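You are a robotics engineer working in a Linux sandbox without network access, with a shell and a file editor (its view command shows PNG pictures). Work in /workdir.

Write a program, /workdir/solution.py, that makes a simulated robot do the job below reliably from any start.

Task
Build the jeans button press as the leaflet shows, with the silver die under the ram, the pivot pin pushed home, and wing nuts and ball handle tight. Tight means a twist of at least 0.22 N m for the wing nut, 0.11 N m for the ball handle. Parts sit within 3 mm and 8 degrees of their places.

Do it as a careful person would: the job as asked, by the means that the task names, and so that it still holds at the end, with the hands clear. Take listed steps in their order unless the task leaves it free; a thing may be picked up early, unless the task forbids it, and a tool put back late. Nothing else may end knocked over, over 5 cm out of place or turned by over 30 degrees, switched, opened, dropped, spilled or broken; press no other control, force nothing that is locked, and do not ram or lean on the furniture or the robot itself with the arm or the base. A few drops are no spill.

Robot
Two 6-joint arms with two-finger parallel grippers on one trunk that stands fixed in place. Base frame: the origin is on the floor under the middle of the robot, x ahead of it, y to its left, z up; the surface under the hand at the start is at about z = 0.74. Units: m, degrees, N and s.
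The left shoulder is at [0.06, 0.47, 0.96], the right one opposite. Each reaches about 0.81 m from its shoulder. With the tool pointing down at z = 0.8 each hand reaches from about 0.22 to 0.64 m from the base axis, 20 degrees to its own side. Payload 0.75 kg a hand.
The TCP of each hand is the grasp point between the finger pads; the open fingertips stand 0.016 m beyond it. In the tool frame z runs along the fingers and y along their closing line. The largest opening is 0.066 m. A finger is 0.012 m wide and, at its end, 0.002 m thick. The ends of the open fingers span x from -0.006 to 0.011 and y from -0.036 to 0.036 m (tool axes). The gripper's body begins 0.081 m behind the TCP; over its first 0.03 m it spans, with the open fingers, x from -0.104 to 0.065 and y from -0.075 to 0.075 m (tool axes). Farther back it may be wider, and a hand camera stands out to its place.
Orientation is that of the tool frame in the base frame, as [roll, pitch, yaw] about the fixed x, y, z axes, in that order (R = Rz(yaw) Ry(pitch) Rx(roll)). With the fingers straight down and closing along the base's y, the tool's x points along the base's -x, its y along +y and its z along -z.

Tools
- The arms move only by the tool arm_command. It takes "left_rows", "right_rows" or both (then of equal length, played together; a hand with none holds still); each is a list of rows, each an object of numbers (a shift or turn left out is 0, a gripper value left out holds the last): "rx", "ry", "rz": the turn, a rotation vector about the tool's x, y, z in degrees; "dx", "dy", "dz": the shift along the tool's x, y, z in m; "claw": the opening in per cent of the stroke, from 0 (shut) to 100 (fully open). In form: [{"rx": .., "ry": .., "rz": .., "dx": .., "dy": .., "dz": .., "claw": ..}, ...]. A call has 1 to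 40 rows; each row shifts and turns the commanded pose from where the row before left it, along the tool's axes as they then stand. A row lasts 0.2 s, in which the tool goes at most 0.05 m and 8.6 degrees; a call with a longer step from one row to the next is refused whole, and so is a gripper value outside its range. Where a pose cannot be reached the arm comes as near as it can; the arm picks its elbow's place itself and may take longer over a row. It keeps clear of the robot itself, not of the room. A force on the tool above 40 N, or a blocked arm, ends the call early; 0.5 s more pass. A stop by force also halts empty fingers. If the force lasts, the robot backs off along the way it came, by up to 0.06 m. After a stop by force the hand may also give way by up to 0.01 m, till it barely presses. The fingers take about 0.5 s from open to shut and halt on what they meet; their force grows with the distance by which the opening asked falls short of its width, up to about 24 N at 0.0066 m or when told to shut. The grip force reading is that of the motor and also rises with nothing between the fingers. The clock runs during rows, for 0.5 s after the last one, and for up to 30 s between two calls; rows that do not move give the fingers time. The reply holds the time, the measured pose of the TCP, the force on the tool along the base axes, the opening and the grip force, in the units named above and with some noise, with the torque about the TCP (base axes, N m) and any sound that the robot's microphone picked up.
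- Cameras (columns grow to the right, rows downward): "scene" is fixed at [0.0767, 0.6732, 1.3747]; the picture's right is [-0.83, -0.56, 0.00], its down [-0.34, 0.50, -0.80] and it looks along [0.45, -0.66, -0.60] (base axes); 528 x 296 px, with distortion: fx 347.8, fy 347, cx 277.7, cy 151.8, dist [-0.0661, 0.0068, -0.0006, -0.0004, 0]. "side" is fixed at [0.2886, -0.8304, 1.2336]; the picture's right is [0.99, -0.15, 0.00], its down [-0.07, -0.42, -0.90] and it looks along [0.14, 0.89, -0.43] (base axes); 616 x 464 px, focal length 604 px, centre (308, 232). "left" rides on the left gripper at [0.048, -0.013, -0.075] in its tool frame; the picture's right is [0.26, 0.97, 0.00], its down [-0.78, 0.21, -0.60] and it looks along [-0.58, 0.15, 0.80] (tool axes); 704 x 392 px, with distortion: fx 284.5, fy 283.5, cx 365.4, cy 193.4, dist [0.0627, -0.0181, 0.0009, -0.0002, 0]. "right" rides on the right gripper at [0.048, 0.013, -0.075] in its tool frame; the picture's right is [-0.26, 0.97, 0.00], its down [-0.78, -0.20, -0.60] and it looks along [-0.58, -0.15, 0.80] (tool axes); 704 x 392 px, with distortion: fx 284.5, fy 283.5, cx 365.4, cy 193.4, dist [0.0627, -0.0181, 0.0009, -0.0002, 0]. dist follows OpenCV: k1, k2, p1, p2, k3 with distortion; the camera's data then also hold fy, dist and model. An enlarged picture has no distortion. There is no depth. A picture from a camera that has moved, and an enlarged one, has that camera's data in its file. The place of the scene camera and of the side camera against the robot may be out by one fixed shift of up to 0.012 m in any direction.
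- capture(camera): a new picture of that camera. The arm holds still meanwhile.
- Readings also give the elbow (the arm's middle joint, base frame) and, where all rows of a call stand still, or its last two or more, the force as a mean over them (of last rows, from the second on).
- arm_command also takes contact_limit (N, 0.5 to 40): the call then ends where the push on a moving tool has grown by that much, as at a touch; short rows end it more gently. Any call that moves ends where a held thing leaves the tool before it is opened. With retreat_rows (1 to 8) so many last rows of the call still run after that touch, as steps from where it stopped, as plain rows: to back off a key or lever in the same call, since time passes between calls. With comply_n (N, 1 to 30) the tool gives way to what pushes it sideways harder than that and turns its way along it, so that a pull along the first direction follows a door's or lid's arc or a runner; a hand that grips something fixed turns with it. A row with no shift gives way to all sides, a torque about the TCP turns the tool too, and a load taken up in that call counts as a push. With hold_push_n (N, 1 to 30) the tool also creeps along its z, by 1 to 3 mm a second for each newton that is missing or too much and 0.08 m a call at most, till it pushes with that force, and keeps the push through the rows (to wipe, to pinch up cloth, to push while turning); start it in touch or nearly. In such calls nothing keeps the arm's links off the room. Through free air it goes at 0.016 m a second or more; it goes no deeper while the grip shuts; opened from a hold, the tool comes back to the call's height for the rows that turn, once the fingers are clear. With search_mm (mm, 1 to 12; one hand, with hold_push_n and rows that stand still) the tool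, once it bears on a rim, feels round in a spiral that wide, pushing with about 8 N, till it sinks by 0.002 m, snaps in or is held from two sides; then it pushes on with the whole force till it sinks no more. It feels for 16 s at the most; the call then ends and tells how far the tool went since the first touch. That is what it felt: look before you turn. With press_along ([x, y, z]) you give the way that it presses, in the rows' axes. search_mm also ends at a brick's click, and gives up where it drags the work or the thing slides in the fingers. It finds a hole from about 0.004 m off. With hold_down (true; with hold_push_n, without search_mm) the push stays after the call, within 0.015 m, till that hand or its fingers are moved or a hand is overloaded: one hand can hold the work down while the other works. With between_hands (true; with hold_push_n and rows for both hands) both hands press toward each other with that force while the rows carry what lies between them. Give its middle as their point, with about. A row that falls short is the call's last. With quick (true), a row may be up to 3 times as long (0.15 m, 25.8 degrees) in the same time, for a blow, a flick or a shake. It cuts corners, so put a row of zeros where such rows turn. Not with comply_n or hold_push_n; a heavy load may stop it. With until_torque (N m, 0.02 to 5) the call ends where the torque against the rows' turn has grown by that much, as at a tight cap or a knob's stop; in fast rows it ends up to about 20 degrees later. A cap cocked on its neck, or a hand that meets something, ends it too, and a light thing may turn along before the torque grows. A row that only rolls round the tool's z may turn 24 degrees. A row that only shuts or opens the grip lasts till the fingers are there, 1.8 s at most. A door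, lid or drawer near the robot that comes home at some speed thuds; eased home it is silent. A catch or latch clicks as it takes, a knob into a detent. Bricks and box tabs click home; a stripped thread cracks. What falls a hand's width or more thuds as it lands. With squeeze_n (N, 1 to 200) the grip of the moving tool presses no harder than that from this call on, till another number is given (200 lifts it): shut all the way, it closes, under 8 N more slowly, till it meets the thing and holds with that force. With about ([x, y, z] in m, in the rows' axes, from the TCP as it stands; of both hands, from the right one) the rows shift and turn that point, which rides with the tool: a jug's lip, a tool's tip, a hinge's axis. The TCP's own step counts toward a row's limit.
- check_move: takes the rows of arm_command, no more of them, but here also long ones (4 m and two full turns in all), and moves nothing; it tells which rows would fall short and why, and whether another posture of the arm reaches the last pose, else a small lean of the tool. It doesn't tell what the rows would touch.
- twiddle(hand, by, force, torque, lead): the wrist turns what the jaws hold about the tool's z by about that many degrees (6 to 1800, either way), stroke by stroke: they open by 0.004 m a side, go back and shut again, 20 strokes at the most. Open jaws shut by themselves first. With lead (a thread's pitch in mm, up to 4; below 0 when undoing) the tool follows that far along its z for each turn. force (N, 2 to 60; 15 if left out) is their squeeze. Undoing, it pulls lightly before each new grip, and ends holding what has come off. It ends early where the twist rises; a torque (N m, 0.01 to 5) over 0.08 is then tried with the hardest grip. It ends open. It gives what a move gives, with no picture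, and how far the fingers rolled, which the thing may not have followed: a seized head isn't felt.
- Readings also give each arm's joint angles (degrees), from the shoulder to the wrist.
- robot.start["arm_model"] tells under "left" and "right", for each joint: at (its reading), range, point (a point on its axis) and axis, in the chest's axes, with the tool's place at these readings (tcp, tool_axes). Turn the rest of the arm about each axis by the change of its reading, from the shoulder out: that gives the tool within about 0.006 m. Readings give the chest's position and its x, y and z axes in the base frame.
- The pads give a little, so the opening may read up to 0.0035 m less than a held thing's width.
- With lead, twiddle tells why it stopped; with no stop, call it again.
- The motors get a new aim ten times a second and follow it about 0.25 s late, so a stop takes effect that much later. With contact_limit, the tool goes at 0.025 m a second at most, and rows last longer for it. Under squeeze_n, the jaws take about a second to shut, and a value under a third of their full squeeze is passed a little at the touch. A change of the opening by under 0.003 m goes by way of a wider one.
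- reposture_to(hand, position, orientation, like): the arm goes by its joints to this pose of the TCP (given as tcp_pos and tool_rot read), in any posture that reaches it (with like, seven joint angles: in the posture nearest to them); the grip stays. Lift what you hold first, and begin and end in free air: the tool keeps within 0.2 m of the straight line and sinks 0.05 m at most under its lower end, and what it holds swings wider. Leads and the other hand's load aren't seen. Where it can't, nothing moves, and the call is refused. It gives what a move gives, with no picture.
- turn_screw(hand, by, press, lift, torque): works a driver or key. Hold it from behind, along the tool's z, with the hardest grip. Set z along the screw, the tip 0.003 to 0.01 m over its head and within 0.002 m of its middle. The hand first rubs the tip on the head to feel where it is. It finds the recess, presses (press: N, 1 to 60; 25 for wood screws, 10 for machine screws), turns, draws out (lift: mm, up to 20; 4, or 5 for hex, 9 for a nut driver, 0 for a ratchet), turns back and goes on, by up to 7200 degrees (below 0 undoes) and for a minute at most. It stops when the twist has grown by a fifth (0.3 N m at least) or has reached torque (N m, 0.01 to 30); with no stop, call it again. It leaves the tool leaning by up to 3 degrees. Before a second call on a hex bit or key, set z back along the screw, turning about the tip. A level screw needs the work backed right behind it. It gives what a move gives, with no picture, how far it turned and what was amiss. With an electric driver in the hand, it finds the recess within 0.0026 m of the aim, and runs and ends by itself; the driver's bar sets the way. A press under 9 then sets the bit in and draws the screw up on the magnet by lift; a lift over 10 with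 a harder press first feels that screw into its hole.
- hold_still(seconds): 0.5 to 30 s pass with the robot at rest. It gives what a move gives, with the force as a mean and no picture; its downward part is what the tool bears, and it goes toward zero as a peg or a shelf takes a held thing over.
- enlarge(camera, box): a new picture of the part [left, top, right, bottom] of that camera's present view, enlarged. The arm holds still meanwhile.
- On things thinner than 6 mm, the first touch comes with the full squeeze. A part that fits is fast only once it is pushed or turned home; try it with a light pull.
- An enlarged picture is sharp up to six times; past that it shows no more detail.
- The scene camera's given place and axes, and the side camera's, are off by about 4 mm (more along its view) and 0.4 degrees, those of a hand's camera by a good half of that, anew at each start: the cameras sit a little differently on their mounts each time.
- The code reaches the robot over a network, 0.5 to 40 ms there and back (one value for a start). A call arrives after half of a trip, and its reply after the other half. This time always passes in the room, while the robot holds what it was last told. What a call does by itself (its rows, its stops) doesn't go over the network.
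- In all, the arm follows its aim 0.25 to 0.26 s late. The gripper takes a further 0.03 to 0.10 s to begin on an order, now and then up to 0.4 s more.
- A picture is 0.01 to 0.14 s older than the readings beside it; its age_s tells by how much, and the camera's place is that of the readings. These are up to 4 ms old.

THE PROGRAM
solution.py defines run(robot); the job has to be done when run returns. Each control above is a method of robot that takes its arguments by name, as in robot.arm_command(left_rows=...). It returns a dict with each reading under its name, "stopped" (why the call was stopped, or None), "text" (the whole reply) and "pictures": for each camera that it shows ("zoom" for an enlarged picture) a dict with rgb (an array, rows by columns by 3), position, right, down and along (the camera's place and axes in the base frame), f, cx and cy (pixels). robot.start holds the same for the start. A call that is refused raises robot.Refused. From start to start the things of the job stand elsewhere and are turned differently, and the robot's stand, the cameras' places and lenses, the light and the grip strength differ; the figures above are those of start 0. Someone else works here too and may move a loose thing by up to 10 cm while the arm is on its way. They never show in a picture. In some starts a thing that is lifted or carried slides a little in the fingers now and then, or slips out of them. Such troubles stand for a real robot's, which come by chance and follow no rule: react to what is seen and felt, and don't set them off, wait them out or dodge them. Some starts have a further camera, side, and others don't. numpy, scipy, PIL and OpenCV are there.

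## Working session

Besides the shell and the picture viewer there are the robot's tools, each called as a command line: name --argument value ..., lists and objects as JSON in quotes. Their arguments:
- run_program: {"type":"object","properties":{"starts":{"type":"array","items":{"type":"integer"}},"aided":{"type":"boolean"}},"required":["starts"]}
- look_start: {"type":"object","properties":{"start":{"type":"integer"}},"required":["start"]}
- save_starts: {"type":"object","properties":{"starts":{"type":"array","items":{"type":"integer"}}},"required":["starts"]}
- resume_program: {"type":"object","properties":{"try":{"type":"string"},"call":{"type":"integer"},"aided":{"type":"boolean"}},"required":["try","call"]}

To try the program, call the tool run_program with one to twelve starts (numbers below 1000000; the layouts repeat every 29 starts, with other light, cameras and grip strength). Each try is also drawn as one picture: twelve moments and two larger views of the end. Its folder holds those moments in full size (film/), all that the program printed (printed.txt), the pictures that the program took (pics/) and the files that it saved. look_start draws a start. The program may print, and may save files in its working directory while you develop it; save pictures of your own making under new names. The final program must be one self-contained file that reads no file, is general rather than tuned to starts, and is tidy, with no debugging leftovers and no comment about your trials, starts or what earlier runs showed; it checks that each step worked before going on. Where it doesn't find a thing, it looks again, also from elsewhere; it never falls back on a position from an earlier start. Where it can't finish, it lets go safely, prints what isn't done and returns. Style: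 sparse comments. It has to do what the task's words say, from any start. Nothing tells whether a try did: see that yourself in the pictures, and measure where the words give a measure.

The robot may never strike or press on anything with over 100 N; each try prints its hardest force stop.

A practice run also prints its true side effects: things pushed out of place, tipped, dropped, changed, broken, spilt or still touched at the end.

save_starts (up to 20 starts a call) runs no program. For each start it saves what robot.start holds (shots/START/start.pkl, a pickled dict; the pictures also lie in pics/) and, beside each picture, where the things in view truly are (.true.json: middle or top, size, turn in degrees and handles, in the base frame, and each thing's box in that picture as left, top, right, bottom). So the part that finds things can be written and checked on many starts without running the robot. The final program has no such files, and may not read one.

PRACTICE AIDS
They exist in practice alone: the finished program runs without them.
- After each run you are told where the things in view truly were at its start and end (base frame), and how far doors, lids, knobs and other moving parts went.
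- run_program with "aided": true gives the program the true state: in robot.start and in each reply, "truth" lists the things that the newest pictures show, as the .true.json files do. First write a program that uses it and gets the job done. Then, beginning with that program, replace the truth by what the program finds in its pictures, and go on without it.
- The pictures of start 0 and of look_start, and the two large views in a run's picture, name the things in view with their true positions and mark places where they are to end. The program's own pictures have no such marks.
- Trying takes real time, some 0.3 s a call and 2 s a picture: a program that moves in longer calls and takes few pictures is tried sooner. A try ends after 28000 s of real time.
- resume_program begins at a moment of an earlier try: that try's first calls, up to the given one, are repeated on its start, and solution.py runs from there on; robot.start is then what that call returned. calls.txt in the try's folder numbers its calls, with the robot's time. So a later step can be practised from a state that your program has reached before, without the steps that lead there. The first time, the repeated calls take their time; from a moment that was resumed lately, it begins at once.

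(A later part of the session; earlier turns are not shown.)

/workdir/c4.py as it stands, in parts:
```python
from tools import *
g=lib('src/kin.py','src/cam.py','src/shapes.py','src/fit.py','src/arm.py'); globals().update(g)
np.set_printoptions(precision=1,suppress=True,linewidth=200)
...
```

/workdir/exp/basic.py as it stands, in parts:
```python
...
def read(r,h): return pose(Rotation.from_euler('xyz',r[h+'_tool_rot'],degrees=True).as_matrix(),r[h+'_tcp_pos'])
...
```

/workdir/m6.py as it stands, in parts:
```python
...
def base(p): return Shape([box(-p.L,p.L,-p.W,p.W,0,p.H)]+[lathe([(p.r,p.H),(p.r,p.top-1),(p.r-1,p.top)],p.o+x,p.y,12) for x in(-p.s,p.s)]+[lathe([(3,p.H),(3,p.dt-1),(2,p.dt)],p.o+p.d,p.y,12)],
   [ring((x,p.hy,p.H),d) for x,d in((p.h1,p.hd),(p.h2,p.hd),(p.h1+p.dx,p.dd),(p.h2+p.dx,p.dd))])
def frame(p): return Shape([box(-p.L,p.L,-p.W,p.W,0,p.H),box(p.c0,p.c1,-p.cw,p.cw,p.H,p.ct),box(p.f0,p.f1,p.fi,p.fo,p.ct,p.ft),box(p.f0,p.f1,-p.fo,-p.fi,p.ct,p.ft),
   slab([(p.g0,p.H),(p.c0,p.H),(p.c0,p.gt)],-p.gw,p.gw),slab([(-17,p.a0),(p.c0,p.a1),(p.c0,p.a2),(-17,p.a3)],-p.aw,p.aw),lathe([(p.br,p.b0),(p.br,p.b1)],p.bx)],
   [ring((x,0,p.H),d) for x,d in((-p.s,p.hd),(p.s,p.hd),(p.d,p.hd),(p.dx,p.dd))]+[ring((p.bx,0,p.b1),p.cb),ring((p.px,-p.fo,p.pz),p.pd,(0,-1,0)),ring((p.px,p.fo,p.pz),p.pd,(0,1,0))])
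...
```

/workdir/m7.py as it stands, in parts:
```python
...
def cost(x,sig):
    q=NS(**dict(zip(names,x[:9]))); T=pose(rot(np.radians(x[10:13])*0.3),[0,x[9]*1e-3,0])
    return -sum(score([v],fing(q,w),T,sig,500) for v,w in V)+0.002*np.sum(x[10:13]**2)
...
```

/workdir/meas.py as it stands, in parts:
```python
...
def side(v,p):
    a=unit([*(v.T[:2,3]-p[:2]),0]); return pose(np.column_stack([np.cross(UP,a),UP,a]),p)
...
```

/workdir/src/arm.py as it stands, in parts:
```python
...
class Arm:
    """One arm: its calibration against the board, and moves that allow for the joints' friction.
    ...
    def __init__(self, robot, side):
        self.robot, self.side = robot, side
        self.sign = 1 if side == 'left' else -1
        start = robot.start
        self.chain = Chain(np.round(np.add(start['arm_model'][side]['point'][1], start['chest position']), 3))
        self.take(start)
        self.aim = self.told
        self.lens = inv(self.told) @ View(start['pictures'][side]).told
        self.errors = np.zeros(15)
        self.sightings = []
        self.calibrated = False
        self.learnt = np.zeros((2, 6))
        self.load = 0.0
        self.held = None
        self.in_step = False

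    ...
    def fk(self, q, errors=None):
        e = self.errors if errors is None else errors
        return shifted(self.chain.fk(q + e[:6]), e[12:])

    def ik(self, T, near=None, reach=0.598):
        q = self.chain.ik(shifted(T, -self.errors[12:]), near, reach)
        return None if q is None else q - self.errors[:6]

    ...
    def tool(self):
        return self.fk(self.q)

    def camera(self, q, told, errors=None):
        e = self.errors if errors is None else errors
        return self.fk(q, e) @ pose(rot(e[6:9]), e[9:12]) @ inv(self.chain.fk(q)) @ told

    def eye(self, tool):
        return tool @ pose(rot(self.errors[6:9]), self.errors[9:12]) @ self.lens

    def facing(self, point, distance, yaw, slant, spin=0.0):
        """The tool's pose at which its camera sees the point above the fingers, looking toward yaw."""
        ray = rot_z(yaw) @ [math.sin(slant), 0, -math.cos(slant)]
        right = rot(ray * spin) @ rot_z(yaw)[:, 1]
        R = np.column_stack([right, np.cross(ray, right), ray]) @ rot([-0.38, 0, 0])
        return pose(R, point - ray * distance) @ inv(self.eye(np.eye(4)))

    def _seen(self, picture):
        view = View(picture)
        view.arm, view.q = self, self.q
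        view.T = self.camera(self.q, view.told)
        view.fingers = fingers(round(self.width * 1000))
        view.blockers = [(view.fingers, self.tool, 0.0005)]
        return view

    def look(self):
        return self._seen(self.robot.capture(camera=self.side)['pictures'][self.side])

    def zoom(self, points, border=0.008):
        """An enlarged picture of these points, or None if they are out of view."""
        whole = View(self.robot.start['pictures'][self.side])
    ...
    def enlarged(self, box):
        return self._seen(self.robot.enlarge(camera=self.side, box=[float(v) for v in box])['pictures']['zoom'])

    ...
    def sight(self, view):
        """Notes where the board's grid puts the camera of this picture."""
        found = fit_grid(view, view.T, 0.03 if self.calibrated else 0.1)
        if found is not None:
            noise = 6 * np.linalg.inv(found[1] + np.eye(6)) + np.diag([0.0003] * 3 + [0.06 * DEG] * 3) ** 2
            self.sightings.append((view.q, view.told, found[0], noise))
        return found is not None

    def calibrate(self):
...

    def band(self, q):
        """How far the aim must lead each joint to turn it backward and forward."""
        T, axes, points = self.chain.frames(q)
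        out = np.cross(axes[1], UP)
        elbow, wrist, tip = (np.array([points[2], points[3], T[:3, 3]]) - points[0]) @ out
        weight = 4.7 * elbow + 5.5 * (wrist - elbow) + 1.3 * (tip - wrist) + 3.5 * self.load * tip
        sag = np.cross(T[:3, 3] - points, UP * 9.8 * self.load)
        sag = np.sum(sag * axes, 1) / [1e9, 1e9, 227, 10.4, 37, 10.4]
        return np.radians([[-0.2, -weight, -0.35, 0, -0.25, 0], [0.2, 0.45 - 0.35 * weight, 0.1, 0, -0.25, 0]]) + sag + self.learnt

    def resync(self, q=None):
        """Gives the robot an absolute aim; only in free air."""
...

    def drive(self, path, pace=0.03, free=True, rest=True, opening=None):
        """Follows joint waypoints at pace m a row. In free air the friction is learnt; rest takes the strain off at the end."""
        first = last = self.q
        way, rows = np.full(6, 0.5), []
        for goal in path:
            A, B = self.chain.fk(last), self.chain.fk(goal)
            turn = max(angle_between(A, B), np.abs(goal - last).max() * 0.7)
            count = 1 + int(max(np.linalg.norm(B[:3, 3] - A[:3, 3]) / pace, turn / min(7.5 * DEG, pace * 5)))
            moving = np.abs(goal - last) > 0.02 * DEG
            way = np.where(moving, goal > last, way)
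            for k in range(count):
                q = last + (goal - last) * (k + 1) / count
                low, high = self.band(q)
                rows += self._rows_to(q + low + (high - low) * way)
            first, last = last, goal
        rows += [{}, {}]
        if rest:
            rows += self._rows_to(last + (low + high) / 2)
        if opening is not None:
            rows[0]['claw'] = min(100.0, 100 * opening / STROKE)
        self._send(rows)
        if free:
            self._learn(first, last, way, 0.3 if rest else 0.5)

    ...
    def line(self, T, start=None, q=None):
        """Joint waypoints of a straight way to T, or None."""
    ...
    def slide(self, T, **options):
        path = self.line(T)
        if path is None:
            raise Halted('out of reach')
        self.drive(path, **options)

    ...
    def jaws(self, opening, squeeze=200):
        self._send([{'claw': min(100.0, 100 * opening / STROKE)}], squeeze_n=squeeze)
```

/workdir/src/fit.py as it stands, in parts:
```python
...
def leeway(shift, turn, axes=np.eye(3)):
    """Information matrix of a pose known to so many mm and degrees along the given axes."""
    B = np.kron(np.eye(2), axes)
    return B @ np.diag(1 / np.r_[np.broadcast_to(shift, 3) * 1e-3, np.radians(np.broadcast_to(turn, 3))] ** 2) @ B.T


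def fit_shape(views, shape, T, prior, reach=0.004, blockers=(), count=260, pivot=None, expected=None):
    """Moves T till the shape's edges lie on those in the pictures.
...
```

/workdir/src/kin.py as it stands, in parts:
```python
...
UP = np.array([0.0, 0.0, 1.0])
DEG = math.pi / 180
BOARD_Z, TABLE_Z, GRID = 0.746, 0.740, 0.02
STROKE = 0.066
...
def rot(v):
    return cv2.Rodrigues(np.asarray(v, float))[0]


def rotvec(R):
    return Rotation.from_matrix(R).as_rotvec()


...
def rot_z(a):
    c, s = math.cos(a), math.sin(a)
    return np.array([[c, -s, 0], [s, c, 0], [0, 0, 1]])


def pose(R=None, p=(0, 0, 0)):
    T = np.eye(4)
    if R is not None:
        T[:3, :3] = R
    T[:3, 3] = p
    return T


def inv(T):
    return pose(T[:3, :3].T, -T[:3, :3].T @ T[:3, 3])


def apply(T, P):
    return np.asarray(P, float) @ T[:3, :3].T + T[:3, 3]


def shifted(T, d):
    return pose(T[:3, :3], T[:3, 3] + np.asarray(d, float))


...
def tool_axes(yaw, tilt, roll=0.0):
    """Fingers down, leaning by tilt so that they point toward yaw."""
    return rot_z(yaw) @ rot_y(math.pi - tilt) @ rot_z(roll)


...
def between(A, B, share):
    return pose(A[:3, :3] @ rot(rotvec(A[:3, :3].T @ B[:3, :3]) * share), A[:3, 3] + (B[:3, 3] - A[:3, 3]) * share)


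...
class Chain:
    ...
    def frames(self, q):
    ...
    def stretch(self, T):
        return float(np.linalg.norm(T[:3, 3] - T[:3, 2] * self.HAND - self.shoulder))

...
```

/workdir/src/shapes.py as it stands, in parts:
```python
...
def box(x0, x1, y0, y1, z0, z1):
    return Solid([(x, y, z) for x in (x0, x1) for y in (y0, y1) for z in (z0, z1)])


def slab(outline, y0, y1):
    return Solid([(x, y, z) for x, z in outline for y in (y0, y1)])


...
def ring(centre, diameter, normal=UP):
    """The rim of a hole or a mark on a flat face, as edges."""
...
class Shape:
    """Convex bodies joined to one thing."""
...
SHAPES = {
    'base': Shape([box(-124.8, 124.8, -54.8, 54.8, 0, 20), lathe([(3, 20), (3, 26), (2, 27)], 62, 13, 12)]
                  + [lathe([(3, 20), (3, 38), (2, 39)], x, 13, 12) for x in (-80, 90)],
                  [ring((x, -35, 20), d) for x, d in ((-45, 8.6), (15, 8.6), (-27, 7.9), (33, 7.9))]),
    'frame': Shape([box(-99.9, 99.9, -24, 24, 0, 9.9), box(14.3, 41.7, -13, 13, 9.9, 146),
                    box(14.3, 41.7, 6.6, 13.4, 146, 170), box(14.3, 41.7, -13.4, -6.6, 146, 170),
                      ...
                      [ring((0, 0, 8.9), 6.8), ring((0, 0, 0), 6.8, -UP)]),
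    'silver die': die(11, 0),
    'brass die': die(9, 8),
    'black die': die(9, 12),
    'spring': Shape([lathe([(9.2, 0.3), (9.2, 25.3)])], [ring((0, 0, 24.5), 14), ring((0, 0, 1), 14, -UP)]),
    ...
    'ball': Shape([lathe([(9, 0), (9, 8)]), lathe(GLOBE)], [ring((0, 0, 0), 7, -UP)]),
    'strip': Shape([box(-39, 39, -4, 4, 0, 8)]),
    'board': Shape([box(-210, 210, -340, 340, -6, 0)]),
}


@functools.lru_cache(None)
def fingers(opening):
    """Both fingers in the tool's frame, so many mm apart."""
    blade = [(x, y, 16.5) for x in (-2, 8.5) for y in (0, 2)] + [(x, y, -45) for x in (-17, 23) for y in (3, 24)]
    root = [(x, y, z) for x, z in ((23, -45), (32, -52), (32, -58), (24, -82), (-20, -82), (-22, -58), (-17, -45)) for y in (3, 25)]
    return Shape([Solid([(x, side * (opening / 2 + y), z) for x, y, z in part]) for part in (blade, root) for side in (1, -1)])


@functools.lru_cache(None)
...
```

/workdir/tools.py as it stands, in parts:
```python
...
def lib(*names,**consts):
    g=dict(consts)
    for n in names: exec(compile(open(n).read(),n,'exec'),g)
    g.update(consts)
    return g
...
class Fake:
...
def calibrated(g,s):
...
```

```bash
cd /workdir
python - <<'EOF'
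import json,glob
seen={}
for f in sorted(glob.glob('/workdir/shots/*/pics/*.true.json')+glob.glob('/workdir/shots/*/*.true.json')):
    d=json.load(open(f)); d=d if isinstance(d,list) else d.get('things',d)
    s=int(f.split('shots/')[1].split('/')[0])
    b=[t for t in d if t['name']=='press base']
    for t in d:
        if t['name'] not in('press frame','washer','button die','rivet die','eyelet die','return spring','press ram','press lever','pivot pin','wing nut','ball handle','press base','grey project board') and b:
            seen.setdefault(t['name'],[]).append((s,[round(x-y,3) for x,y in zip(t['centre'],b[0]['centre'][:2]+[0])],t['size'],t.get('yaw'),t.get('tilt')))
        elif t.get('tilt',0)>0 and t['name']!='pivot pin': seen.setdefault('odd',[]).append((s,t['name'],t['tilt'],t['yaw'],t['centre'][2]))
for k,v in seen.items():
    print(k, sorted(set(map(str,v)))[:(30 if k=='odd' else 3)])
EOF
```

```text
odd ["(11, 'button die', 90, -1.0, 0.757)", "(12, 'press frame', 2, 76.0, 0.83)", "(13, 'press ram', 86, -1.0, 0.749)", "(14, 'press frame', 3, 125.0, 0.83)", "(15, 'press frame', 2, 88.0, 0.829)", "(15, 'wing nut', 121, 175.0, 0.746)", "(16, 'press frame', 5, 160.0, 0.83)", "(17, 'press frame', 5, -169.0, 0.829)", "(17, 'rivet die', 90, -88.0, 0.755)", "(18, 'press frame', 2, 116.0, 0.829)", "(19, 'button die', 90, -91.0, 0.757)", "(5, 'rivet die', 90, -11.0, 0.755)", "(6, 'button die', 90, 180.0, 0.751)", "(7, 'ball handle', 180, 38.0, 0.757)", "(8, 'ball handle', 69, 41.0, 0.755)", "(8, 'press frame', 3, 26.0, 0.829)", "(9, 'eyelet die', 90, -1.0, 0.749)"]
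button press leaflet ['(7, [0.344, -0.001, 0.873], [0.42, 0.193, 0.265], -94.0, 0)']
```

```bash
cd /workdir && python - <<'EOF'
s=open('src/shapes.py').read()
s=s.replace("""    'strip': Shape([box(-39, 39, -4, 4, 0, 8)]),
    'board': Shape([box(-210, 210, -340, 340, -6, 0)]),
""","""    'board': Shape([box(-210, 210, -340, 340, -6, 0)]),
    'holders': Shape([box(-164, -156, 30, 110, 0, 8), box(-105, 55, 250, 290, 0, 14), box(93, 127, 183, 217, 0, 30)],
                     [ring((x, 270, 14), 8.6) for x in (-80, -25, 30)] + [ring((110, 200, 30), 13)]),
""")
a=s.index("@functools.lru_cache(None)\ndef gripper")
s=s[:a]+'''@functools.lru_cache(None)
def palm(lens_side):
    """The gripper's body, wrist and cameras."""
    return Shape([
        box(-24, 26, -75, 75, -112, -81), box(-38, 30, -30, 30, -150, -112), box(-38, 38, -32, 32, -240, -150),
        slab([(26, -86), (44, -76), (55, -72), (66, -84), (55, -99), (26, -96)], 13 * lens_side - 13, 13 * lens_side + 13),
        slab([(-38, -118), (-58, -116), (-94, -99), (-110, -126), (-72, -148), (-38, -142)], -32, 32)])
'''
open('src/shapes.py','w').write(s)
EOF
cat > src/scene.py <<'EOF'


# Where a part is gripped: centre, closing axis, width, and how far the fingertips reach past the centre (mm).
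GRIPS = {
    'frame': [((28, 0, 132), 'x', 27.4, 10), ((28, 0, 132), 'y', 26, 10)],
    'washer': [((0, 0, 1), 'y', 18, 2.5)],
    'wing nut': [((0, 0, 12.5), 'x', 33.6, 5), ((0, 0, 7.5), 'y', 14, 3)],
    'silver die': [((0, 0, 19.5), 'y', 22, 5)],
    'brass die': [((0, 0, 19.5), 'y', 18, 5)],
    'black die': [((0, 0, 19.5), 'y', 18, 5)],
    'spring': [((0, 0, 17), 'y', 18.4, 5)],
    'ram': [((0, 0, 80), 'y', 22, 6)],
    'lever': [((10, 0, 12), 'y', 11.6, 5.5), ((10, 0, 9.3), 'z', 18.6, 3)],
    'pin': [((0, 0, 41), 'y', 17, 4.5)],
    'ball': [((0, 0, 20.6), 'y', 31.4, 7)],
}
# The ways a part can rest on the table, as turns about its x and y (degrees).
RESTS = {
    'frame': [(0, 0), (85, 0), (-85, 0)],
    'washer': [(0, 0)],
    'wing nut': [(0, 0), (121, 0), (180, 0)],
    'silver die': [(0, 0), (0, 90), (0, 180)],
    'brass die': [(0, 0), (0, 90), (0, 180)],
    'black die': [(0, 0), (0, 90), (0, 180)],
    'spring': [(0, 0), (0, 90)],
    'ram': [(0, 0), (0, 86), (0, 180)],
    'lever': [(0, 0), (90, 0), (-90, 0)],
    'pin': [(90, 0), (180, 0)],
    'ball': [(0, 0), (0, 69), (0, 180)],
}
SPINS = {'frame': 1, 'lever': 1, 'wing nut': 2}
ENTRY = 0.04


class Part:
    def __init__(self, kind, T=None):
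        self.kind, self.shape, self.T = kind, SHAPES[kind], T
        self.built = False

    @property
    def centre(self):
        return apply(self.T, self.shape.middle)


class Scene:
    def __init__(self):
        self.board, self.holders, self.base = Part('board'), Part('holders'), Part('base')
        self.parts = [Part(kind) for kind in ('frame', 'washer', 'washer', 'wing nut', 'wing nut', 'silver die', 'brass die',
                                              'black die', 'spring', 'ram', 'lever', 'pin', 'ball')]
        self.frame = self.parts[0]

    def things(self, *but):
        return [p for p in [self.holders, self.base] + self.parts if p.T is not None and p not in but]

    def points(self, *but):
        P = np.vstack([apply(p.T, p.shape.skin) for p in self.things(*but)])
        return P[P[:, 2] > BOARD_Z + 0.001]

    def level(self, P, rim=0.0):
        on_board = np.all(np.abs(P[..., :2] - self.board.T[:2, 3]) < np.add((0.21, 0.34), rim), -1)
        return np.where(on_board, BOARD_Z, TABLE_Z)

    def room(self, P):
        """The least gap between these points and the table, the leaflet behind the board, and the robot's stand."""
        leaflet = self.board.T[0, 3] + 0.222 + 0.45 * (P[:, 2] - TABLE_Z) - P[:, 0]
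        return min((P[:, 2] - self.level(P, 0.002)).min(), leaflet.min(), np.maximum(P[:, 0] - 0.205, P[:, 2] - 0.86).min())

    def rest(self, kind, way, yaw, place):
        """The pose of a part that rests with its middle over this place."""
        shape, R = SHAPES[kind], rot_z(yaw) @ rot(np.radians([*way, 0]))
        x, y = np.asarray(place)[:2] - (R @ shape.middle)[:2]
        return pose(R, [x, y, self.level(np.asarray(place)) - (shape.corners @ R[2]).min()])


class Space:
    """The free room for one arm, among the given points."""

    def __init__(self, scene, arm, points):
        self.scene, self.arm, self.points = scene, arm, points
        self.high = points[points[:, 2] > 0.82]
        self.palm = palm(-arm.sign)

    def gap(self, T, opening, held=None):
        local = apply(inv(T), self.points)
        local = local[(np.abs(local - (-0.02, 0, -0.11)) < (0.115, 0.1, 0.155)).all(1)]
        gap = 0.025
        for shape, spare, near in ((fingers(round(opening * 1000)), 0, (local[:, 2] > -0.1) & (np.abs(local[:, 0]) < 0.055)),
                                   (self.palm, 0.005, local[:, 2] < -0.045)):
            gap = min(gap, self.scene.room(apply(T, shape.corners)) - spare)
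            if near.any():
                gap = min(gap, shape.gap(local[near]).min() - spare)
        if held is not None:
            gap = min(gap, self.gap_of(held[0], T @ held[1]))
        return gap

    def gap_of(self, shape, T):
        local = apply(inv(T), self.points)
        local = local[np.abs(local - shape.middle).max(1) < shape.radius + 0.02]
        return min(self.scene.room(apply(T, shape.corners)), shape.gap(local).min() if len(local) else 1)

    def forearm(self, q):
        elbow, wrist = self.arm.chain.frames(q)[2][2:4] + self.arm.errors[12:]
        if not len(self.high):
            return 1.0
        share = np.clip((self.high - elbow) @ (wrist - elbow) / 0.09, 0, 1)
        return np.linalg.norm(self.high - elbow - share[:, None] * (wrist - elbow), axis=1).min() - 0.045

    def route(self, start, goal, opening, held=None, margin=0.018):
        """Joint waypoints that keep clear of everything, or None."""
        arm = self.arm

        def gap(q):
            return min(self.gap(arm.fk(q), opening, held), self.forearm(q))

        ends = [(arm.fk(q), min(gap(q), 0.004) - 0.0015) for q in (start, goal)]

        def free(q):
            T = arm.fk(q)
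            need = min([margin] + [least + 0.12 * np.linalg.norm(T[:3, 3] - E[:3, 3]) for E, least in ends])
            return T[0, 3] > 0.17 and T[1, 3] * arm.sign > -0.36 and gap(q) >= need

        def clear(a, b):
            count = 2 + int(np.abs(b - a) @ (0.7, 0.7, 0.5, 0.25, 0.25, 0.12) / 0.012)
            return all(free(a + (b - a) * k / count) for k in sorted(range(1, count + 1), key=lambda k: -(k & -k)))

        def exits(q):
            T, found = arm.fk(q), []
            for back, up in ((0, 0), (0, 0.04), (0.04, 0), (0, 0.09), (0.09, 0)):
                out = arm.ik(shifted(T, UP * up - T[:3, 2] * back), q)
                if out is None or np.abs(out - q).max() > 0.7 or (back + up and not clear(q, out)):
                    continue
                path = [out] if back + up else []
                found.append((back + up, path))
                for _ in range(4):
                    out = out - np.radians([0, 7, 0, 0, 0, 0])
                    if not clear((path or [q])[-1], out):
                        break
                    found.append((back + up + (path and q[1] - out[1] or 0.12) * 0.5 + 0.01, (path[:1] if back + up else []) + [out]))
                    path = found[-1][1]
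            return found

        if clear(start, goal):
            return [goal]
        pairs = sorted(itertools.product(exits(start), exits(goal)), key=lambda p: p[0][0] + p[1][0])
        for (_, out), (_, home) in pairs[:150]:
            if clear((out or [start])[-1], (home or [goal])[-1]):
                return out + home[::-1] + [goal]
        return None


class Hold:
    """One way to have a part in the fingers; G is the part's pose in the tool's frame."""

    def __init__(self, arm, kind, grip, pitch, flip):
        centre, axis, width, depth = grip
        y = np.eye(3)['xyz'.index(axis)]
        z = rot(y * pitch) @ ((0, 1, 0) if axis == 'z' else -UP)
        R = np.column_stack([np.cross(y * flip, z), y * flip, z])
        self.G = inv(pose(R, (centre - R @ (3.2, 0, 16.5 - depth)) / 1000))
        self.arm, self.kind, self.grip, self.pitch, self.flip = arm, kind, grip, pitch, flip
        self.width = width / 1000


def holds(arm, kind):
    pitches = range(0, 181, 10) if kind not in ('frame', 'lever') else range(-170, 181, 10)
    return [Hold(arm, kind, grip, pitch * DEG, flip) for grip in GRIPS[kind] for pitch in pitches for flip in (1, -1)]


def strain(arm, T, q):
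    """How awkward a posture is for fine work; about 1 near a limit."""
    spare = np.minimum(q - Chain.LOW, Chain.HIGH - q).min()
    reach = arm.chain.stretch(shifted(T, -arm.errors[12:]))
    if abs(q[4]) < 10 * DEG or spare < 4 * DEG or reach > 0.592 or T[2, 2] > 0.2:
        return math.inf
    return ((max(reach - 0.54, 0.27 - reach, 0) / 0.045) ** 2 + (max(30 * DEG - abs(q[4]), 0) / (18 * DEG)) ** 2
            + (max(20 * DEG - spare, 0) / (15 * DEG)) ** 2 + 0.5 * (1 + T[2, 2]) + 0.05 * q[3] ** 2)


class Stance:
    """The arm with a hold on a part that lies at P: it comes along its fingers and leaves by rise, or the other way round."""

    def __init__(self, hold, P, rise):
        self.hold, self.P, self.rise = hold, P, np.asarray(rise, float)
        self.T = P @ inv(hold.G)
        self.entry, self.lifted = shifted(self.T, -self.T[:3, 2] * ENTRY), shifted(self.T, rise)
        self.cost, self.checked = math.inf, False
        self.q = hold.arm.ik(self.T) if self.T[2, 2] < 0.2 else None
        if self.q is not None and strain(hold.arm, self.T, self.q) < math.inf:
            ends = [(T, hold.arm.ik(T, self.q)) for T in (self.entry, self.lifted)]
            if all(q is not None and np.abs(q - self.q).max() < 0.8 for _, q in ends):
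                self.q_entry, self.q_lifted = ends[0][1], ends[1][1]
                self.cost = strain(hold.arm, self.T, self.q) + 0.3 * min(strain(hold.arm, *ends[1]), 10)

    def check(self, space, slack):
        """Adds the price of narrow gaps to the cost."""
        hold, self.checked = self.hold, True
        gap = space.forearm(self.q)
        for T, opening in ((self.T, hold.width + 2 * slack), (self.T, hold.width), (self.entry, hold.width + 2 * slack),
                           (between(self.T, self.entry, 0.4), hold.width + 2 * slack), (self.lifted, hold.width)):
            gap = min(gap, space.gap(T, opening))
            if gap < 0.0007:
                self.cost = math.inf
                return
        own = apply(hold.G, SHAPES[hold.kind].skin)
        shut = fingers(round(hold.width * 1000) + 3)
        if min(shape.gap(own + (0, 0, back)).min() for shape in (shut, space.palm) for back in (0, 0.01, 0.025)) < 0:
            self.cost = math.inf
        self.cost += 1.5 * (max(0.006 - gap, 0) / 0.005) ** 2


def stances(hold, P, rise, spins):
    found = [Stance(hold, P @ pose(rot_z(2 * math.pi * k / spins)), rise) for k in range(spins)]
    return [s for s in found if s.cost < math.inf]


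def best_stance(found, space, slack):
    while found:
        best = min(found, key=lambda s: s.cost)
        if best.checked:
            return best if best.cost < math.inf else None
        best.check(space, slack)
    return None
EOF
cat > p1.py <<'EOF'
from tools import *
import time
g=lib('src/kin.py','src/cam.py','src/shapes.py','src/fit.py','src/arm.py','src/scene.py'); globals().update(g)
NAMES={'press frame':'frame','button die':'silver die','rivet die':'brass die','eyelet die':'black die','return spring':'spring','press ram':'ram','press lever':'lever','pivot pin':'pin','ball handle':'ball','washer':'washer','wing nut':'wing nut'}
def layout(s):
    start=pickle.load(open(f'shots/{s}/start.pkl','rb'))
    seen=[]
    for f in glob.glob(f'shots/{s}/**/*.true.json',recursive=True):
        d=json.load(open(f)); d=d if isinstance(d,list) else d.get('things',d)
        for t in d:
            if not any(u['name']==t['name'] and u['centre']==t['centre'] for u in seen): seen.append(t)
    sc=Scene(); b=[t for t in seen if t['name']=='press base'][0]['centre']
    sc.base.T=pose(rot_z(-np.pi/2),[b[0],b[1],BOARD_Z]); sc.board.T=sc.holders.T=pose(None,[b[0]+.003,b[1],BOARD_Z])
    for t in seen:
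        k=NAMES.get(t['name'])
        if not k: continue
        p=[p for p in sc.parts if p.kind==k and p.T is None][0]
        way=min(RESTS[k],key=lambda w:abs(max(np.abs(w))-t['tilt'])) if k!='pin' else (90,0)
        p.T=sc.rest(k,way,np.radians(t['yaw']),t['centre'])
        if k=='washer': p.T[2,3]+=.008
    for k,p in enumerate(sc.parts[1:3]):
        if p.T is None: p.T=pose(None,[b[0]-.157,b[1]+.045+.05*k,.754])
    return sc,[Arm(Fake(start),x) for x in ('left','right')]
def seats(sc):
    F=sc.base.T@pose(None,[.005,.013,.02])
    at=lambda T,x,y,z,R=None:T@pose(R,np.array([x,y,z])/1000)
    return [F,at(F,-85,0,14.5),at(F,85,0,14.5),at(F,-85,0,18),at(F,85,0,18),at(F,-30,0,.5),at(sc.base.T,-45,-35,10.6),at(sc.base.T,15,-35,10.6),at(F,-30.2,0,109),at(F,-30.2,0,62),at(F,-40.2,0,148.2),at(F,28,17.6,158.2,rot([np.pi/2,0,0])),at(F,-112.2,0,163)]
if __name__=='__main__':
  for s in range(20):
    sc,arms=layout(s); t=time.time(); line=[]
    for p,S in zip(sc.parts,seats(sc)):
        if p.T is None: line.append(p.kind+':?'); continue
        best=None; pts=sc.points(p)
        rise={'frame':.03,'ram':.06,'silver die':.015,'lever':.03}.get(p.kind,.02)
        for arm in arms:
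            sp=Space(sc,arm,pts)
            for h in holds(arm,p.kind):
                a=stances(h,p.T,UP*.03,SPINS.get(p.kind,24))
                if not a: continue
                b=stances(h,S,S[:3,2]*(.035 if p.kind=='pin' else rise),1 if p.kind in('frame','lever') else 24)
                if not b or (best and min(x.cost for x in a)+min(x.cost for x in b)>best[0]): continue
                a=best_stance(a,sp,.006); b=a and best_stance(b,sp,.003)
                if b and (best is None or a.cost+b.cost<best[0]): best=(a.cost+b.cost,h,a,b)
        line.append(f'{p.kind[:6]}:'+(f'{best[1].arm.side[0]}{best[1].grip[1]}{round(best[1].pitch/DEG)}{"+" if best[1].flip>0 else "-"}{best[0]:.1f}' if best else 'NONE'))
        p.T=S if p.kind not in('washer','wing nut') else shifted(S,[0,0,-.005])
    print(s,' '.join(line),round(time.time()-t,1),flush=True)
EOF
python p1.py
```

```text
0 frame:ry30+0.2 washer:ly20-1.2 washer:ry20+1.2 wing n:lx20-0.1 wing n:NONE silver:ly50-1.5 brass :ly30-0.3 black :ry30+0.7 spring:ly30-0.5 ram:ly40+1.4 lever:ry50-2.3 pin:ry80-1.3 ball:ry60-0.8 4.1
1 frame:rx30+0.2 washer:ly30-2.6 washer:ry10+1.1 wing n:ry50-2.6 wing n:rx30+0.3 silver:ly50+2.6 brass :ly40-1.3 black :ry30+0.7 spring:ly50-1.6 ram:ly50+1.8 lever:NONE pin:ry80+1.3 ball:ry50-0.8 4.2
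2 frame:ry40+0.5 washer:ly10-1.0 washer:ry30+1.4 wing n:lx10-0.0 wing n:rx20+0.7 silver:ly50+1.0 brass :ly10-0.3 black :ry30+0.8 spring:ly30-0.4 ram:ry60+1.9 lever:ly-30-0.7 pin:ry80-1.3 ball:ry60-2.4 5.7
3 frame:ry70+2.6 washer:ly0+0.7 washer:ly30+2.2 wing n:ly10+0.7 wing n:rx40+0.7 silver:NONE brass :ly10-0.3 black :ly20+0.6 spring:ly10+0.1 ram:ly10-1.1 lever:ly-10-0.1 pin:ry80+1.6 ball:ly40+0.7 6.7
4 frame:rx10-0.0 washer:ry30+2.0 washer:ry10+1.0 wing n:rx30+1.1 wing n:rx10+0.1 silver:ry50-1.1 brass :ry10-0.3 black :ly50+3.9 spring:ry40+1.3 ram:NONE lever:NONE pin:ry80+1.4 ball:ry40+0.3 5.4
5 frame:rx10-0.0 washer:ry30+2.0 washer:ry10+1.0 wing n:lx40-1.5 wing n:ry10+0.8 silver:ry50-0.9 brass :NONE black :NONE spring:ly60-1.4 ram:ly60+2.0 lever:ry20+0.4 pin:ry80+1.4 ball:ry40+0.3 5.1
6 frame:NONE washer:ly20-1.2 washer:ry30+2.2 wing n:ly40+2.4 wing n:rx50-0.7 silver:ly50+4.1 brass :ly30-0.4 black :ly30+1.1 spring:ly30-0.4 ram:ly40+1.4 lever:ly-40-1.9 pin:ry80+1.4 ball:NONE 3.9
7 frame:ry40+0.4 washer:NONE washer:ly40+3.4 wing n:lx10-0.0 wing n:rx40-1.6 silver:ly50-0.9 brass :ly10-0.3 black :ly20+0.6 spring:ly10+0.3 ram:ly30-1.3 lever:ry50-3.0 pin:ry80+1.3 ball:NONE 5.5
8 frame:rx30+2.6 washer:ly10-1.0 washer:ry30+1.4 wing n:NONE wing n:ry40+2.7 silver:NONE brass :ly10-0.3 black :ly20+0.8 spring:ly30-0.4 ram:ly30-1.3 lever:ry50-2.1 pin:ry80-1.3 ball:ry60-1.5 4.8
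9 frame:rx30+0.2 washer:ly30+2.5 washer:ry10+1.1 wing n:NONE wing n:rx10+0.1 silver:ly50+2.5 brass :ly40-1.3 black :NONE spring:ly50+1.1 ram:ly50+1.8 lever:NONE pin:ry80+1.3 ball:ry50+0.7 3.9
10 frame:NONE washer:ly10-1.0 washer:ry30+1.4 wing n:lx10-0.0 wing n:rx20+0.1 silver:ly50+0.9 brass :ly30-0.3 black :ly20+0.8 spring:ly30-0.4 ram:ly30-1.3 lever:ly-30-0.7 pin:ry80-1.3 ball:ry60-1.8 5.5
11 frame:rx10-0.0 washer:ry30-2.2 washer:ry10+1.5 wing n:rx40+0.6 wing n:rx10+0.3 silver:NONE brass :ry20-0.4 black :ly50+3.3 spring:NONE ram:ry40+1.4 lever:ry20+0.4 pin:ry80+1.4 ball:ry40+0.3 5.6
12 frame:NONE washer:ly0+0.7 washer:ly30+2.2 wing n:lx10+0.0 wing n:lx40+0.6 silver:ly50-1.3 brass :ly10-0.3 black :ly20+0.6 spring:ly10+0.1 ram:ly10-1.1 lever:NONE pin:ry80+1.6 ball:ly40-0.6 7.0
13 frame:rx10-0.0 washer:ry30+2.0 washer:ry10+1.0 wing n:lx30-2.4 wing n:rx10+0.1 silver:ry50-1.0 brass :ry30-1.1 black :ly50+3.3 spring:ly60-1.3 ram:ly80-1.7 lever:ry20+0.4 pin:ry80+1.4 ball:ry40+0.3 5.5
14 frame:ry40+0.5 washer:ly10-1.0 washer:ry30+1.5 wing n:NONE wing n:rx20+0.1 silver:ly50+1.0 brass :ly30-0.3 black :ly30+0.9 spring:ly30-0.6 ram:ly30+1.3 lever:ly-30-0.7 pin:ry80-1.3 ball:ly40+1.7 5.5
15 frame:NONE washer:ly0+0.7 washer:ly30+2.2 wing n:NONE wing n:lx40+0.6 silver:ly40-1.7 brass :ly30-0.4 black :ly30+0.8 spring:ly10+0.1 ram:ly10-1.1 lever:NONE pin:ry80+1.6 ball:ly30-0.2 6.0
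16 frame:rx20+0.1 washer:ly30-1.8 washer:ry10+1.1 wing n:lx30-1.1 wing n:rx20+0.1 silver:ly50-1.8 brass :ly30-0.7 black :ry20+0.6 spring:NONE ram:ly40-1.5 lever:ry40+1.1 pin:ry80-1.3 ball:ry50+0.5 5.3
17 frame:rx0+0.0 washer:ry30-2.9 washer:ry20+2.5 wing n:rx30-0.5 wing n:ry10+0.6 silver:ly50+1.9 brass :NONE black :ly40-2.5 spring:ry30-0.5 ram:ry30-1.3 lever:ry10+0.1 pin:ry80+1.6 ball:ry30-0.2 5.1
18 frame:ry50+0.7 washer:ly30-1.7 washer:ry20+1.3 wing n:lx30-0.3 wing n:NONE silver:ly40-1.8 brass :NONE black :ly40+1.5 spring:ry50-1.1 ram:ly40-1.7 lever:NONE pin:ry80-1.3 ball:ry60-1.6 3.3
19 frame:NONE washer:ly30-1.7 washer:ry20+1.3 wing n:lx30-0.4 wing n:ry20+0.9 silver:NONE brass :ly30-0.8 black :ly40+1.5 spring:ly40-0.8 ram:ry60+2.6 lever:ly-50+2.6 pin:ry80-1.3 ball:ly40+0.9 4.0
```

```bash
cd /workdir && python - <<'EOF'
s=open('src/arm.py').read()
s=s.replace("""        view.T = self.camera(self.q, view.told)
        view.fingers = fingers(round(self.width * 1000))
        view.blockers = [(view.fingers, self.tool, 0.0005)]
        return view
""","""        view.fingers = fingers(round(self.width * 1000))
        return self.locate(view)

    def locate(self, view):
        view.T = self.camera(view.q, view.told)
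        view.tool = view.T @ inv(self.eye(np.eye(4)))
        view.blockers = [(view.fingers, view.tool, 0.0005)]
        return view
""")
s=s.replace("""    def band(self, q):""","""    def gauge_lens(self, views):
        \"\"\"Takes the camera's place on the hand from pictures made at rest.\"\"\"
        poses = [inv(self.chain.fk(v.q)) @ v.told for v in views]
        turn = np.median([rotvec(T[:3, :3] @ self.lens[:3, :3].T) for T in poses], 0)
        self.lens = pose(rot(turn) @ self.lens[:3, :3], np.median([T[:3, 3] for T in poses], 0))

    def band(self, q):""")
s=s.replace("""            first, last = last, goal
        rows += [{}, {}]
""","""            first, last = last, goal
            rows += [{}] * corners
        rows += [{}, {}][corners:]
""").replace("def drive(self, path, pace=0.03, free=True, rest=True, opening=None):","def drive(self, path, pace=0.03, free=True, rest=False, opening=None, corners=False):")
open('src/arm.py','w').write(s)
EOF
cat > src/job.py <<'EOF'


class Setback(Exception):
    """A step did not work and has to be taken up again."""


MASS = {'frame': 0.35, 'ram': 0.1, 'lever': 0.1}
PARK = (0.24, 0.52, 1.05)


def at(T, x, y, z, R=None):
    return T @ pose(R, np.array([x, y, z]) / 1000)


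class Builder:
    def __init__(self, robot):
        self.arms = [Arm(robot, side) for side in ('left', 'right')]
        self.scene = Scene()

    def space(self, arm, *but):
        return Space(self.scene, arm, self.scene.points(*but))

    def go(self, arm, q, opening=None):
        part, G = arm.held or (None, None)
        space = self.space(arm, part)
        if not arm.in_step:
            arm.resync()
        path = space.route(arm.q, q, max(arm.width, opening or 0), part and (part.shape, G))
        if path is None:
            raise Setback('no free way')
        note('go', arm.side, len(path), np.degrees(q))
        arm.drive(path, pace=0.025 if part else 0.04, opening=opening, corners=True)
        note('  miss', (arm.tool[:3, 3] - arm.fk(q)[:3, 3]) * 1e3, np.degrees(arm.q - q))
        if np.abs(arm.q - q).max() > 4 * DEG:
            arm.resync(q)
        arm.parked = False

    def parking(self, arm):
        return arm.ik(pose(tool_axes(0.3 * arm.sign, 0), np.multiply(PARK, (1, arm.sign, 1))))

    def use(self, arm):
        for other in self.arms:
            if other is not arm and not other.parked:
                self.go(other, self.parking(other))
                other.parked = True

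    def blockers(self, part, eye):
        found, ray = [], part.centre - eye
        for other in self.scene.things(part):
            share = np.clip((other.centre - eye) @ ray / (ray @ ray), 0, 1)
            if np.linalg.norm(other.centre - eye - share * ray) < other.shape.radius + part.shape.radius:
                found.append((other.shape, other.T, -0.0002))
        return found

    def refit(self, part, views, prior, reach=0.004, **options):
        T, share, count = fit_shape(views, part.shape, part.T, prior, reach, self.blockers(part, views[0].T[:3, 3]), **options)
        note('  fit', part.kind, (T[:3, 3] - part.T[:3, 3]) * 1e3, np.degrees(rotvec(T[:3, :3] @ part.T[:3, :3].T)), share, count)
        stash(kind=part.kind, T0=part.T, T=T, views=[(v.T, v.n) for v in views])
        return T, share, count

    def pick(self, part, stance):
        hold, arm = stance.hold, stance.hold.arm
        spin = inv(part.T) @ stance.P
        self.use(arm)
        self.go(arm, stance.q_entry, min(hold.width + 0.024, STROKE))
        view = arm.zoom(apply(part.T, part.shape.corners))
        part.T, share, count = self.refit(part, [view], leeway((3, 3, 0.4), (0.3, 0.3, 8)))
        stance = Stance(hold, part.T @ spin, stance.rise)
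        arm.slide(shifted(stance.T, -stance.T[:3, 2] * 0.025), pace=0.015, opening=hold.width + 0.012)
        arm.slide(stance.T, pace=0.008)
        note('  at', apply(inv(stance.T), arm.tool[:3, 3]) * 1e3)
        for _ in range(3):
            if np.linalg.norm(stance.T[:3, 3] - arm.tool[:3, 3]) < 0.0015:
                break
            arm.slide(shifted(stance.T, -stance.T[:3, 2] * 0.006), pace=0.008)
            arm.slide(stance.T, pace=0.008)
            note('  at', apply(inv(stance.T), arm.tool[:3, 3]) * 1e3)
        arm.jaws(0)
        note('  width', arm.width * 1e3, 'of', hold.width * 1e3)
        if not hold.width - 0.005 < arm.width < hold.width + 0.003:
            raise Setback('missed the ' + part.kind)
        centre = np.divide(hold.grip[0], 1000)
        G = hold.G.copy()
        G[:3, 3] += (apply(inv(arm.tool) @ stance.P, centre) - apply(G, centre)) * (1, 0, 1)
        arm.held, arm.load = (part, G), MASS.get(part.kind, 0.02)
        arm.slide(shifted(arm.tool, stance.rise), pace=0.008)
        note('  lifted', (arm.tool[:3, 3] - stance.lifted[:3, 3]) * 1e3)

    def gauge(self, arm, hold):
        """Measures how the part sits in the fingers."""
        part, G = arm.held
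        view = arm.zoom(apply(arm.tool @ G, part.shape.corners), 0.005)
        part.T = view.tool @ G
        prior = leeway((1.5, 0.3, 1.5), (1.5, 4, 1.5), view.tool[:3, :3])
        part.T, share, count = self.refit(part, [view], prior, 0.003, pivot=np.divide(hold.grip[0], 1000))
        arm.held = part, inv(view.tool) @ part.T

    def aim(self, arm, target, point):
        views = [arm.look(), arm.zoom([point], 0.03)]
        target.T, share, count = self.refit(target, [v for v in views if v], leeway((1.5, 1.5, 0.7), (0.2, 0.2, 1)), 0.003, count=400,
                                            pivot=apply(inv(target.T), point))

    def tap(self, arm, P, depth, capture, lead=(0, 0, 0), way=-UP):
        """Feeds the held part toward P, which lies depth past the rim, trying nearby places till it goes in."""
        part, G = arm.held
        T, lead = P @ inv(G), apply(G, lead)
        side = np.linalg.svd([way])[2][1:]
        spots = np.stack(np.meshgrid(*[np.arange(-16, 17) * 0.00025] * 2), -1).reshape(-1, 2)
        near = np.exp(-(np.linalg.norm(spots[:, None] - spots, axis=2) / capture) ** 4)
        chance = (1 + np.sum(spots ** 2, 1) / 0.0012 ** 2) ** -2.5
        bias, push = np.zeros(3), min(0.005, depth + 0.001)
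        for attempt in range(16):
            offset = spots[np.argmax(near @ chance)] @ side
            rim = shifted(T, offset - bias - way * depth)
            arm.slide(shifted(rim, -way * 0.005), pace=0.008)
            arm.slide(shifted(rim, way * push), pace=0.003, free=False)
            miss = apply(arm.tool, lead) - apply(T, lead)
            sunk = miss @ way + depth
            note('  tap', offset * 1e3, miss * 1e3, 'sunk', sunk * 1e3)
            if sunk > 0.5 * push:
                return shifted(T, offset - bias)
            bias += 0.3 * (side @ miss @ side - offset)
            chance *= 1 - 0.85 * np.exp(-(np.linalg.norm(spots - side @ miss, axis=1) / capture) ** 4)
        raise Setback('the %s does not go in' % part.kind)

    def release(self, arm, hold, slack=0.004):
        arm.held, arm.load = None, 0.0
        arm.jaws(hold.width + 2 * slack)
        arm.slide(shifted(arm.tool, -arm.tool[:3, 2] * ENTRY), pace=0.012)

    def plan(self, part, seat, rise, spins):
        best, points = None, self.scene.points(part)
        for arm in self.arms:
            space = Space(self.scene, arm, points)
            for hold in holds(arm, part.kind):
                picks = stances(hold, part.T, UP * 0.03, SPINS.get(part.kind, 24))
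                puts = picks and stances(hold, seat, rise, spins)
                if not puts or (best and min(s.cost for s in picks) + min(s.cost for s in puts) > best[0]):
                    continue
                pick = best_stance(picks, space, 0.006)
                put = pick and best_stance(puts, space, 0.003)
                if put and (best is None or pick.cost + put.cost < best[0]):
                    best = pick.cost + put.cost, pick, put
        if best is None:
            raise Setback('no grip for the ' + part.kind)
        hold = best[1].hold
        note('plan', part.kind, hold.arm.side, hold.grip, round(hold.pitch / DEG), hold.flip, best[0])
        return best[1:]
EOF
cat > src/devlog.py <<'EOF'


import pickle as _pk, time as _tm, traceback as _tb
_LOG = []


def note(*a):
    _LOG.append(f'[{ROBOT.n}] ' + ' '.join(np.array2string(x, precision=1, suppress_small=True, max_line_width=200) if isinstance(x, np.ndarray) else f'{x:.3g}' if isinstance(x, float) else str(x) for x in a))


_STASH = []


def stash(**k):
    _STASH.append(dict(k, n=ROBOT.n))


_seen0 = Arm._seen
def _seen1(self, picture):
    v = _seen0(self, picture); v.n = ROBOT.n
    return v
Arm._seen = _seen1

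NAMES = {'press base': 'base', 'press frame': 'frame', 'button die': 'silver die', 'rivet die': 'brass die', 'eyelet die': 'black die', 'return spring': 'spring', 'press ram': 'ram', 'press lever': 'lever', 'pivot pin': 'pin', 'ball handle': 'ball', 'washer': 'washer', 'wing nut': 'wing nut'}


def tell(*kinds):
    """true places relative to the base, in the frame's axes (mm)"""
    b = ROBOT.known.get('press base')
    if not b: return
    for t in ROBOT.truth or []:
        if NAMES.get(t['name']) in kinds:
            d = (np.array(t['centre']) - b['centre']) * 1e3
            d = rot_z(-np.radians(b['yaw'])) @ d - (5, 13, 1)
            note('   TRUE', NAMES[t['name']], d, 'yaw', t['yaw'] - b['yaw'], 'tilt', t.get('tilt'), '| base', np.array(b['centre']) * 1e3, b['yaw'])


def checkpoint(b, name):
    S = dict(n=ROBOT.n, arms=[{k: v for k, v in a.__dict__.items() if k not in ('robot', 'chain', 'held', 'blank')} for a in b.arms],
             held=[a.held and (b.scene.parts.index(a.held[0]), a.held[1]) for a in b.arms],
             parts=[{k: v for k, v in p.__dict__.items() if k != 'shape'} for p in [b.scene.board, b.scene.holders, b.scene.base] + b.scene.parts],
             start=ROBOT.start0, known=ROBOT.known)
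    _pk.dump(S, open(f'state_{name}.pkl', 'wb')); note('checkpoint', name)


def restore(robot, path):
    S = _pk.load(open(path, 'rb')); now = robot.start
    robot.start = robot.start0 = S['start']; robot.known = S['known']; robot.n = S['n']
    b = Builder(robot)
    for a, d, h in zip(b.arms, S['arms'], S['held']):
        a.__dict__.update(d); a.held = h and (b.scene.parts[h[0]], h[1])
    for p, d in zip([b.scene.board, b.scene.holders, b.scene.base] + b.scene.parts, S['parts']): p.__dict__.update(d)
    return b


class Logged:
    def __init__(self, robot):
        self._r = robot; self.start = self.start0 = robot.start; self.Refused = robot.Refused; self.log = []; self.n = 0
        self.log.append((0, 'start', {}, self._slim(robot.start))); self.truth = robot.start.get('truth'); self.clock = 0
        self.known = {t['name']: t for t in self.truth or []}; self.all = list(self.truth or []); self.last = None
    def _slim(self, r):
        o = {k: v for k, v in r.items() if k != 'pictures'}
        o['pictures'] = {k: {a: b for a, b in p.items() if a != 'rgb'} for k, p in r.get('pictures', {}).items()}
        return o
    def __getattr__(self, name):
        f = getattr(self._r, name)
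        def call(**kw):
            r = f(**kw)
            self.n += 1
            self.log.append((self.n, name, kw, self._slim(r)))
            if 'truth' in r and r.get('pictures'):
                self.truth = r['truth']; self.known.update({t['name']: t for t in self.truth}); self.all += self.truth
            self.clock = r.get('clock', self.clock)
            if 'left_force' in r: self.last = r
            extra = [l for l in r['text'].split('\n') if l and not l.startswith(('clock', 'left_', 'right_', 'chest', 'left j', 'right j', 'truth'))] if 'clock' in r else []
            if extra or r.get('stopped'): note('   >>', name, r.get('stopped'), ' | '.join(extra)[:400])
            return r
        return call
    def save(self):
        _pk.dump(self.log, open('log.pkl', 'wb')); _pk.dump(_STASH, open('stash.pkl', 'wb')); open('notes.txt', 'w').write('\n'.join(_LOG) + '\n')


def run(robot):
    global ROBOT
    ROBOT = Logged(robot)
    try: main(ROBOT)
    except Exception: note(_tb.format_exc()); print(_tb.format_exc()[-600:])
    finally:
        note('cpu', _tm.process_time(), 'clock', ROBOT.clock); ROBOT.save()
EOF
cat > exp/aided.py <<'EOF'


def survey_pose(arm, x, y, spin):
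    point = np.array([x, y, BOARD_Z])
    for slant, yaw, distance in itertools.product((12, 20, 28, 36, 44), (0, 15, 30), (0.31, 0.35, 0.39)):
        T = arm.facing(point, distance, -yaw * DEG * arm.sign, slant * DEG, spin * DEG * arm.sign)
        q = arm.ik(T, reach=0.58)
        if q is not None and T[2, 3] > 0.97:
            return q


def setup(robot):
    b = Builder(robot); sc = b.scene
    for arm in b.arms:
        arm.resync()
        arm.drive([b.parking(arm)]); arm.parked = True
    c = np.array(robot.known['press base']['centre'])
    cw = np.array([round((c[0] + .013) / .02) * .02 - .013, round(c[1] / .02) * .02, BOARD_Z]); off = (cw - c) * (1, 1, 0)
    for arm in b.arms:
        views = []
        for x, y, spin in [(-.14, .22, 0), (.1, .2, 0), (.0, .0, 0), (-.14, 0, 0), (-.08, .05, 100), (-.03, .15, -110)]:
            q = survey_pose(arm, c[0] + x, c[1] + y * arm.sign, spin)
            if q is None: continue
            arm.drive([q], pace=0.045, rest=True)
            views += [arm.look(), arm.enlarged([176, 0, 528, 196])]
        arm.drive([b.parking(arm)], pace=0.045)
        for v in views: arm.sight(v)
        arm.gauge_lens(views); arm.calibrate()
        views = [arm.locate(v) for v in views[1::2]]
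        best = max((fit_shape(views, SHAPES['base'], pose(rot_z(-np.pi / 2), cw + [i * .02, j * .02, 0]), leeway([5, 5, 3], [.1, .1, 3]), 0.003, count=150)[1], i, j) for i in (-1, 0, 1) for j in (-1, 0, 1))
        arm.errors[12:14] -= np.array(best[1:]) * .02
        note(arm.side, len(arm.sightings), best, np.degrees(arm.errors[:6]), arm.errors[9:] * 1e3)
    sc.base.T = pose(rot_z(-np.pi / 2), cw); sc.board.T = sc.holders.T = pose(None, cw + (.003, 0, 0))
    seen = []
    for t in robot.all[::-1]:
        k = NAMES.get(t['name'])
        if not k or k == 'base' or any(u['name'] == t['name'] and np.linalg.norm(np.subtract(u['centre'], t['centre'])) < .01 for u in seen): continue
        seen.append(t)
        p = [p for p in sc.parts if p.kind == k and p.T is None][0]
        way = min(RESTS[k], key=lambda w: abs(max(np.abs(w)) - t['tilt'])) if k != 'pin' else (90, 0)
        p.T = sc.rest(k, way, np.radians(t['yaw']), t['centre'] + off)
        if k == 'washer': p.T[2, 3] += .008
    note('missing', [p.kind for p in sc.parts if p.T is None])
    return b


def build(b, part, target, seat, depth, capture, rise, spins=24, lead=(0, 0, 0), stop=0.0, over=0.002):
    """seat: the part's pose on target; stop: how far short of it the part is let go"""
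    P = target.T @ seat; way = -P[:3, 2]
    pick, put = b.plan(part, shifted(P, -way * stop), -way * rise, spins)
    hold, arm = pick.hold, pick.hold.arm
    spin = inv(shifted(P, -way * stop)) @ put.P
    b.pick(part, pick)
    b.go(arm, put.q_lifted)
    b.gauge(arm, hold); tell(part.kind)
    b.aim(arm, target, P[:3, 3] - way * depth)
    P = shifted(target.T @ seat @ spin, -way * stop)
    T = b.tap(arm, P, depth - stop, capture, lead, way)
    return arm, hold, T, P, way


def finish(b, part, arm, hold, T, P, way, over=0.002):
    arm.slide(shifted(T, way * over), pace=0.004, free=False)
    note('  seated', (arm.tool[:3, 3] - T[:3, 3]) * 1e3)
    b.release(arm, hold)
    part.T = P; part.built = True
    arm.zoom(apply(part.T, part.shape.corners), 0.02); tell(part.kind)
EOF
cat > exp/e7.py <<'EOF'


def main(robot):
    b = setup(robot); sc = b.scene
    checkpoint(b, 'survey')
    I = np.eye(4); fr = sc.frame
    finish(b, fr, *build(b, fr, sc.base, at(I, 5, 13, 20), 0.019, 0.0014, 0.035, 1))
    checkpoint(b, 'frame')
    for p, x in zip(sc.parts[1:3], (-85, 85)):
        finish(b, p, *build(b, p, sc.base, at(I, 5 + x, 13, 29.9), 0.0091, 0.0016, 0.025, stop=0.0045), over=0)
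        p.T = at(sc.base.T, 5 + x, 13, 29.9)
    checkpoint(b, 'washers')
EOF
cat > mk.sh <<'EOF'
#!/bin/sh
# mk.sh files... : dev build
cd /workdir; cat src/kin.py src/cam.py src/shapes.py src/fit.py src/arm.py src/scene.py $(ls src/find.py 2>/dev/null) src/job.py src/devlog.py "$@" > solution.py && python -c "compile(open('solution.py').read(),'s','exec')"
EOF
chmod +x mk.sh; sed -i 's/        self.in_step = False$/        self.in_step = self.parked = False/' src/arm.py; grep -n "parked" src/arm.py; ./mk.sh exp/aided.py exp/e7.py
```

```text
29:        self.in_step = self.parked = False
```

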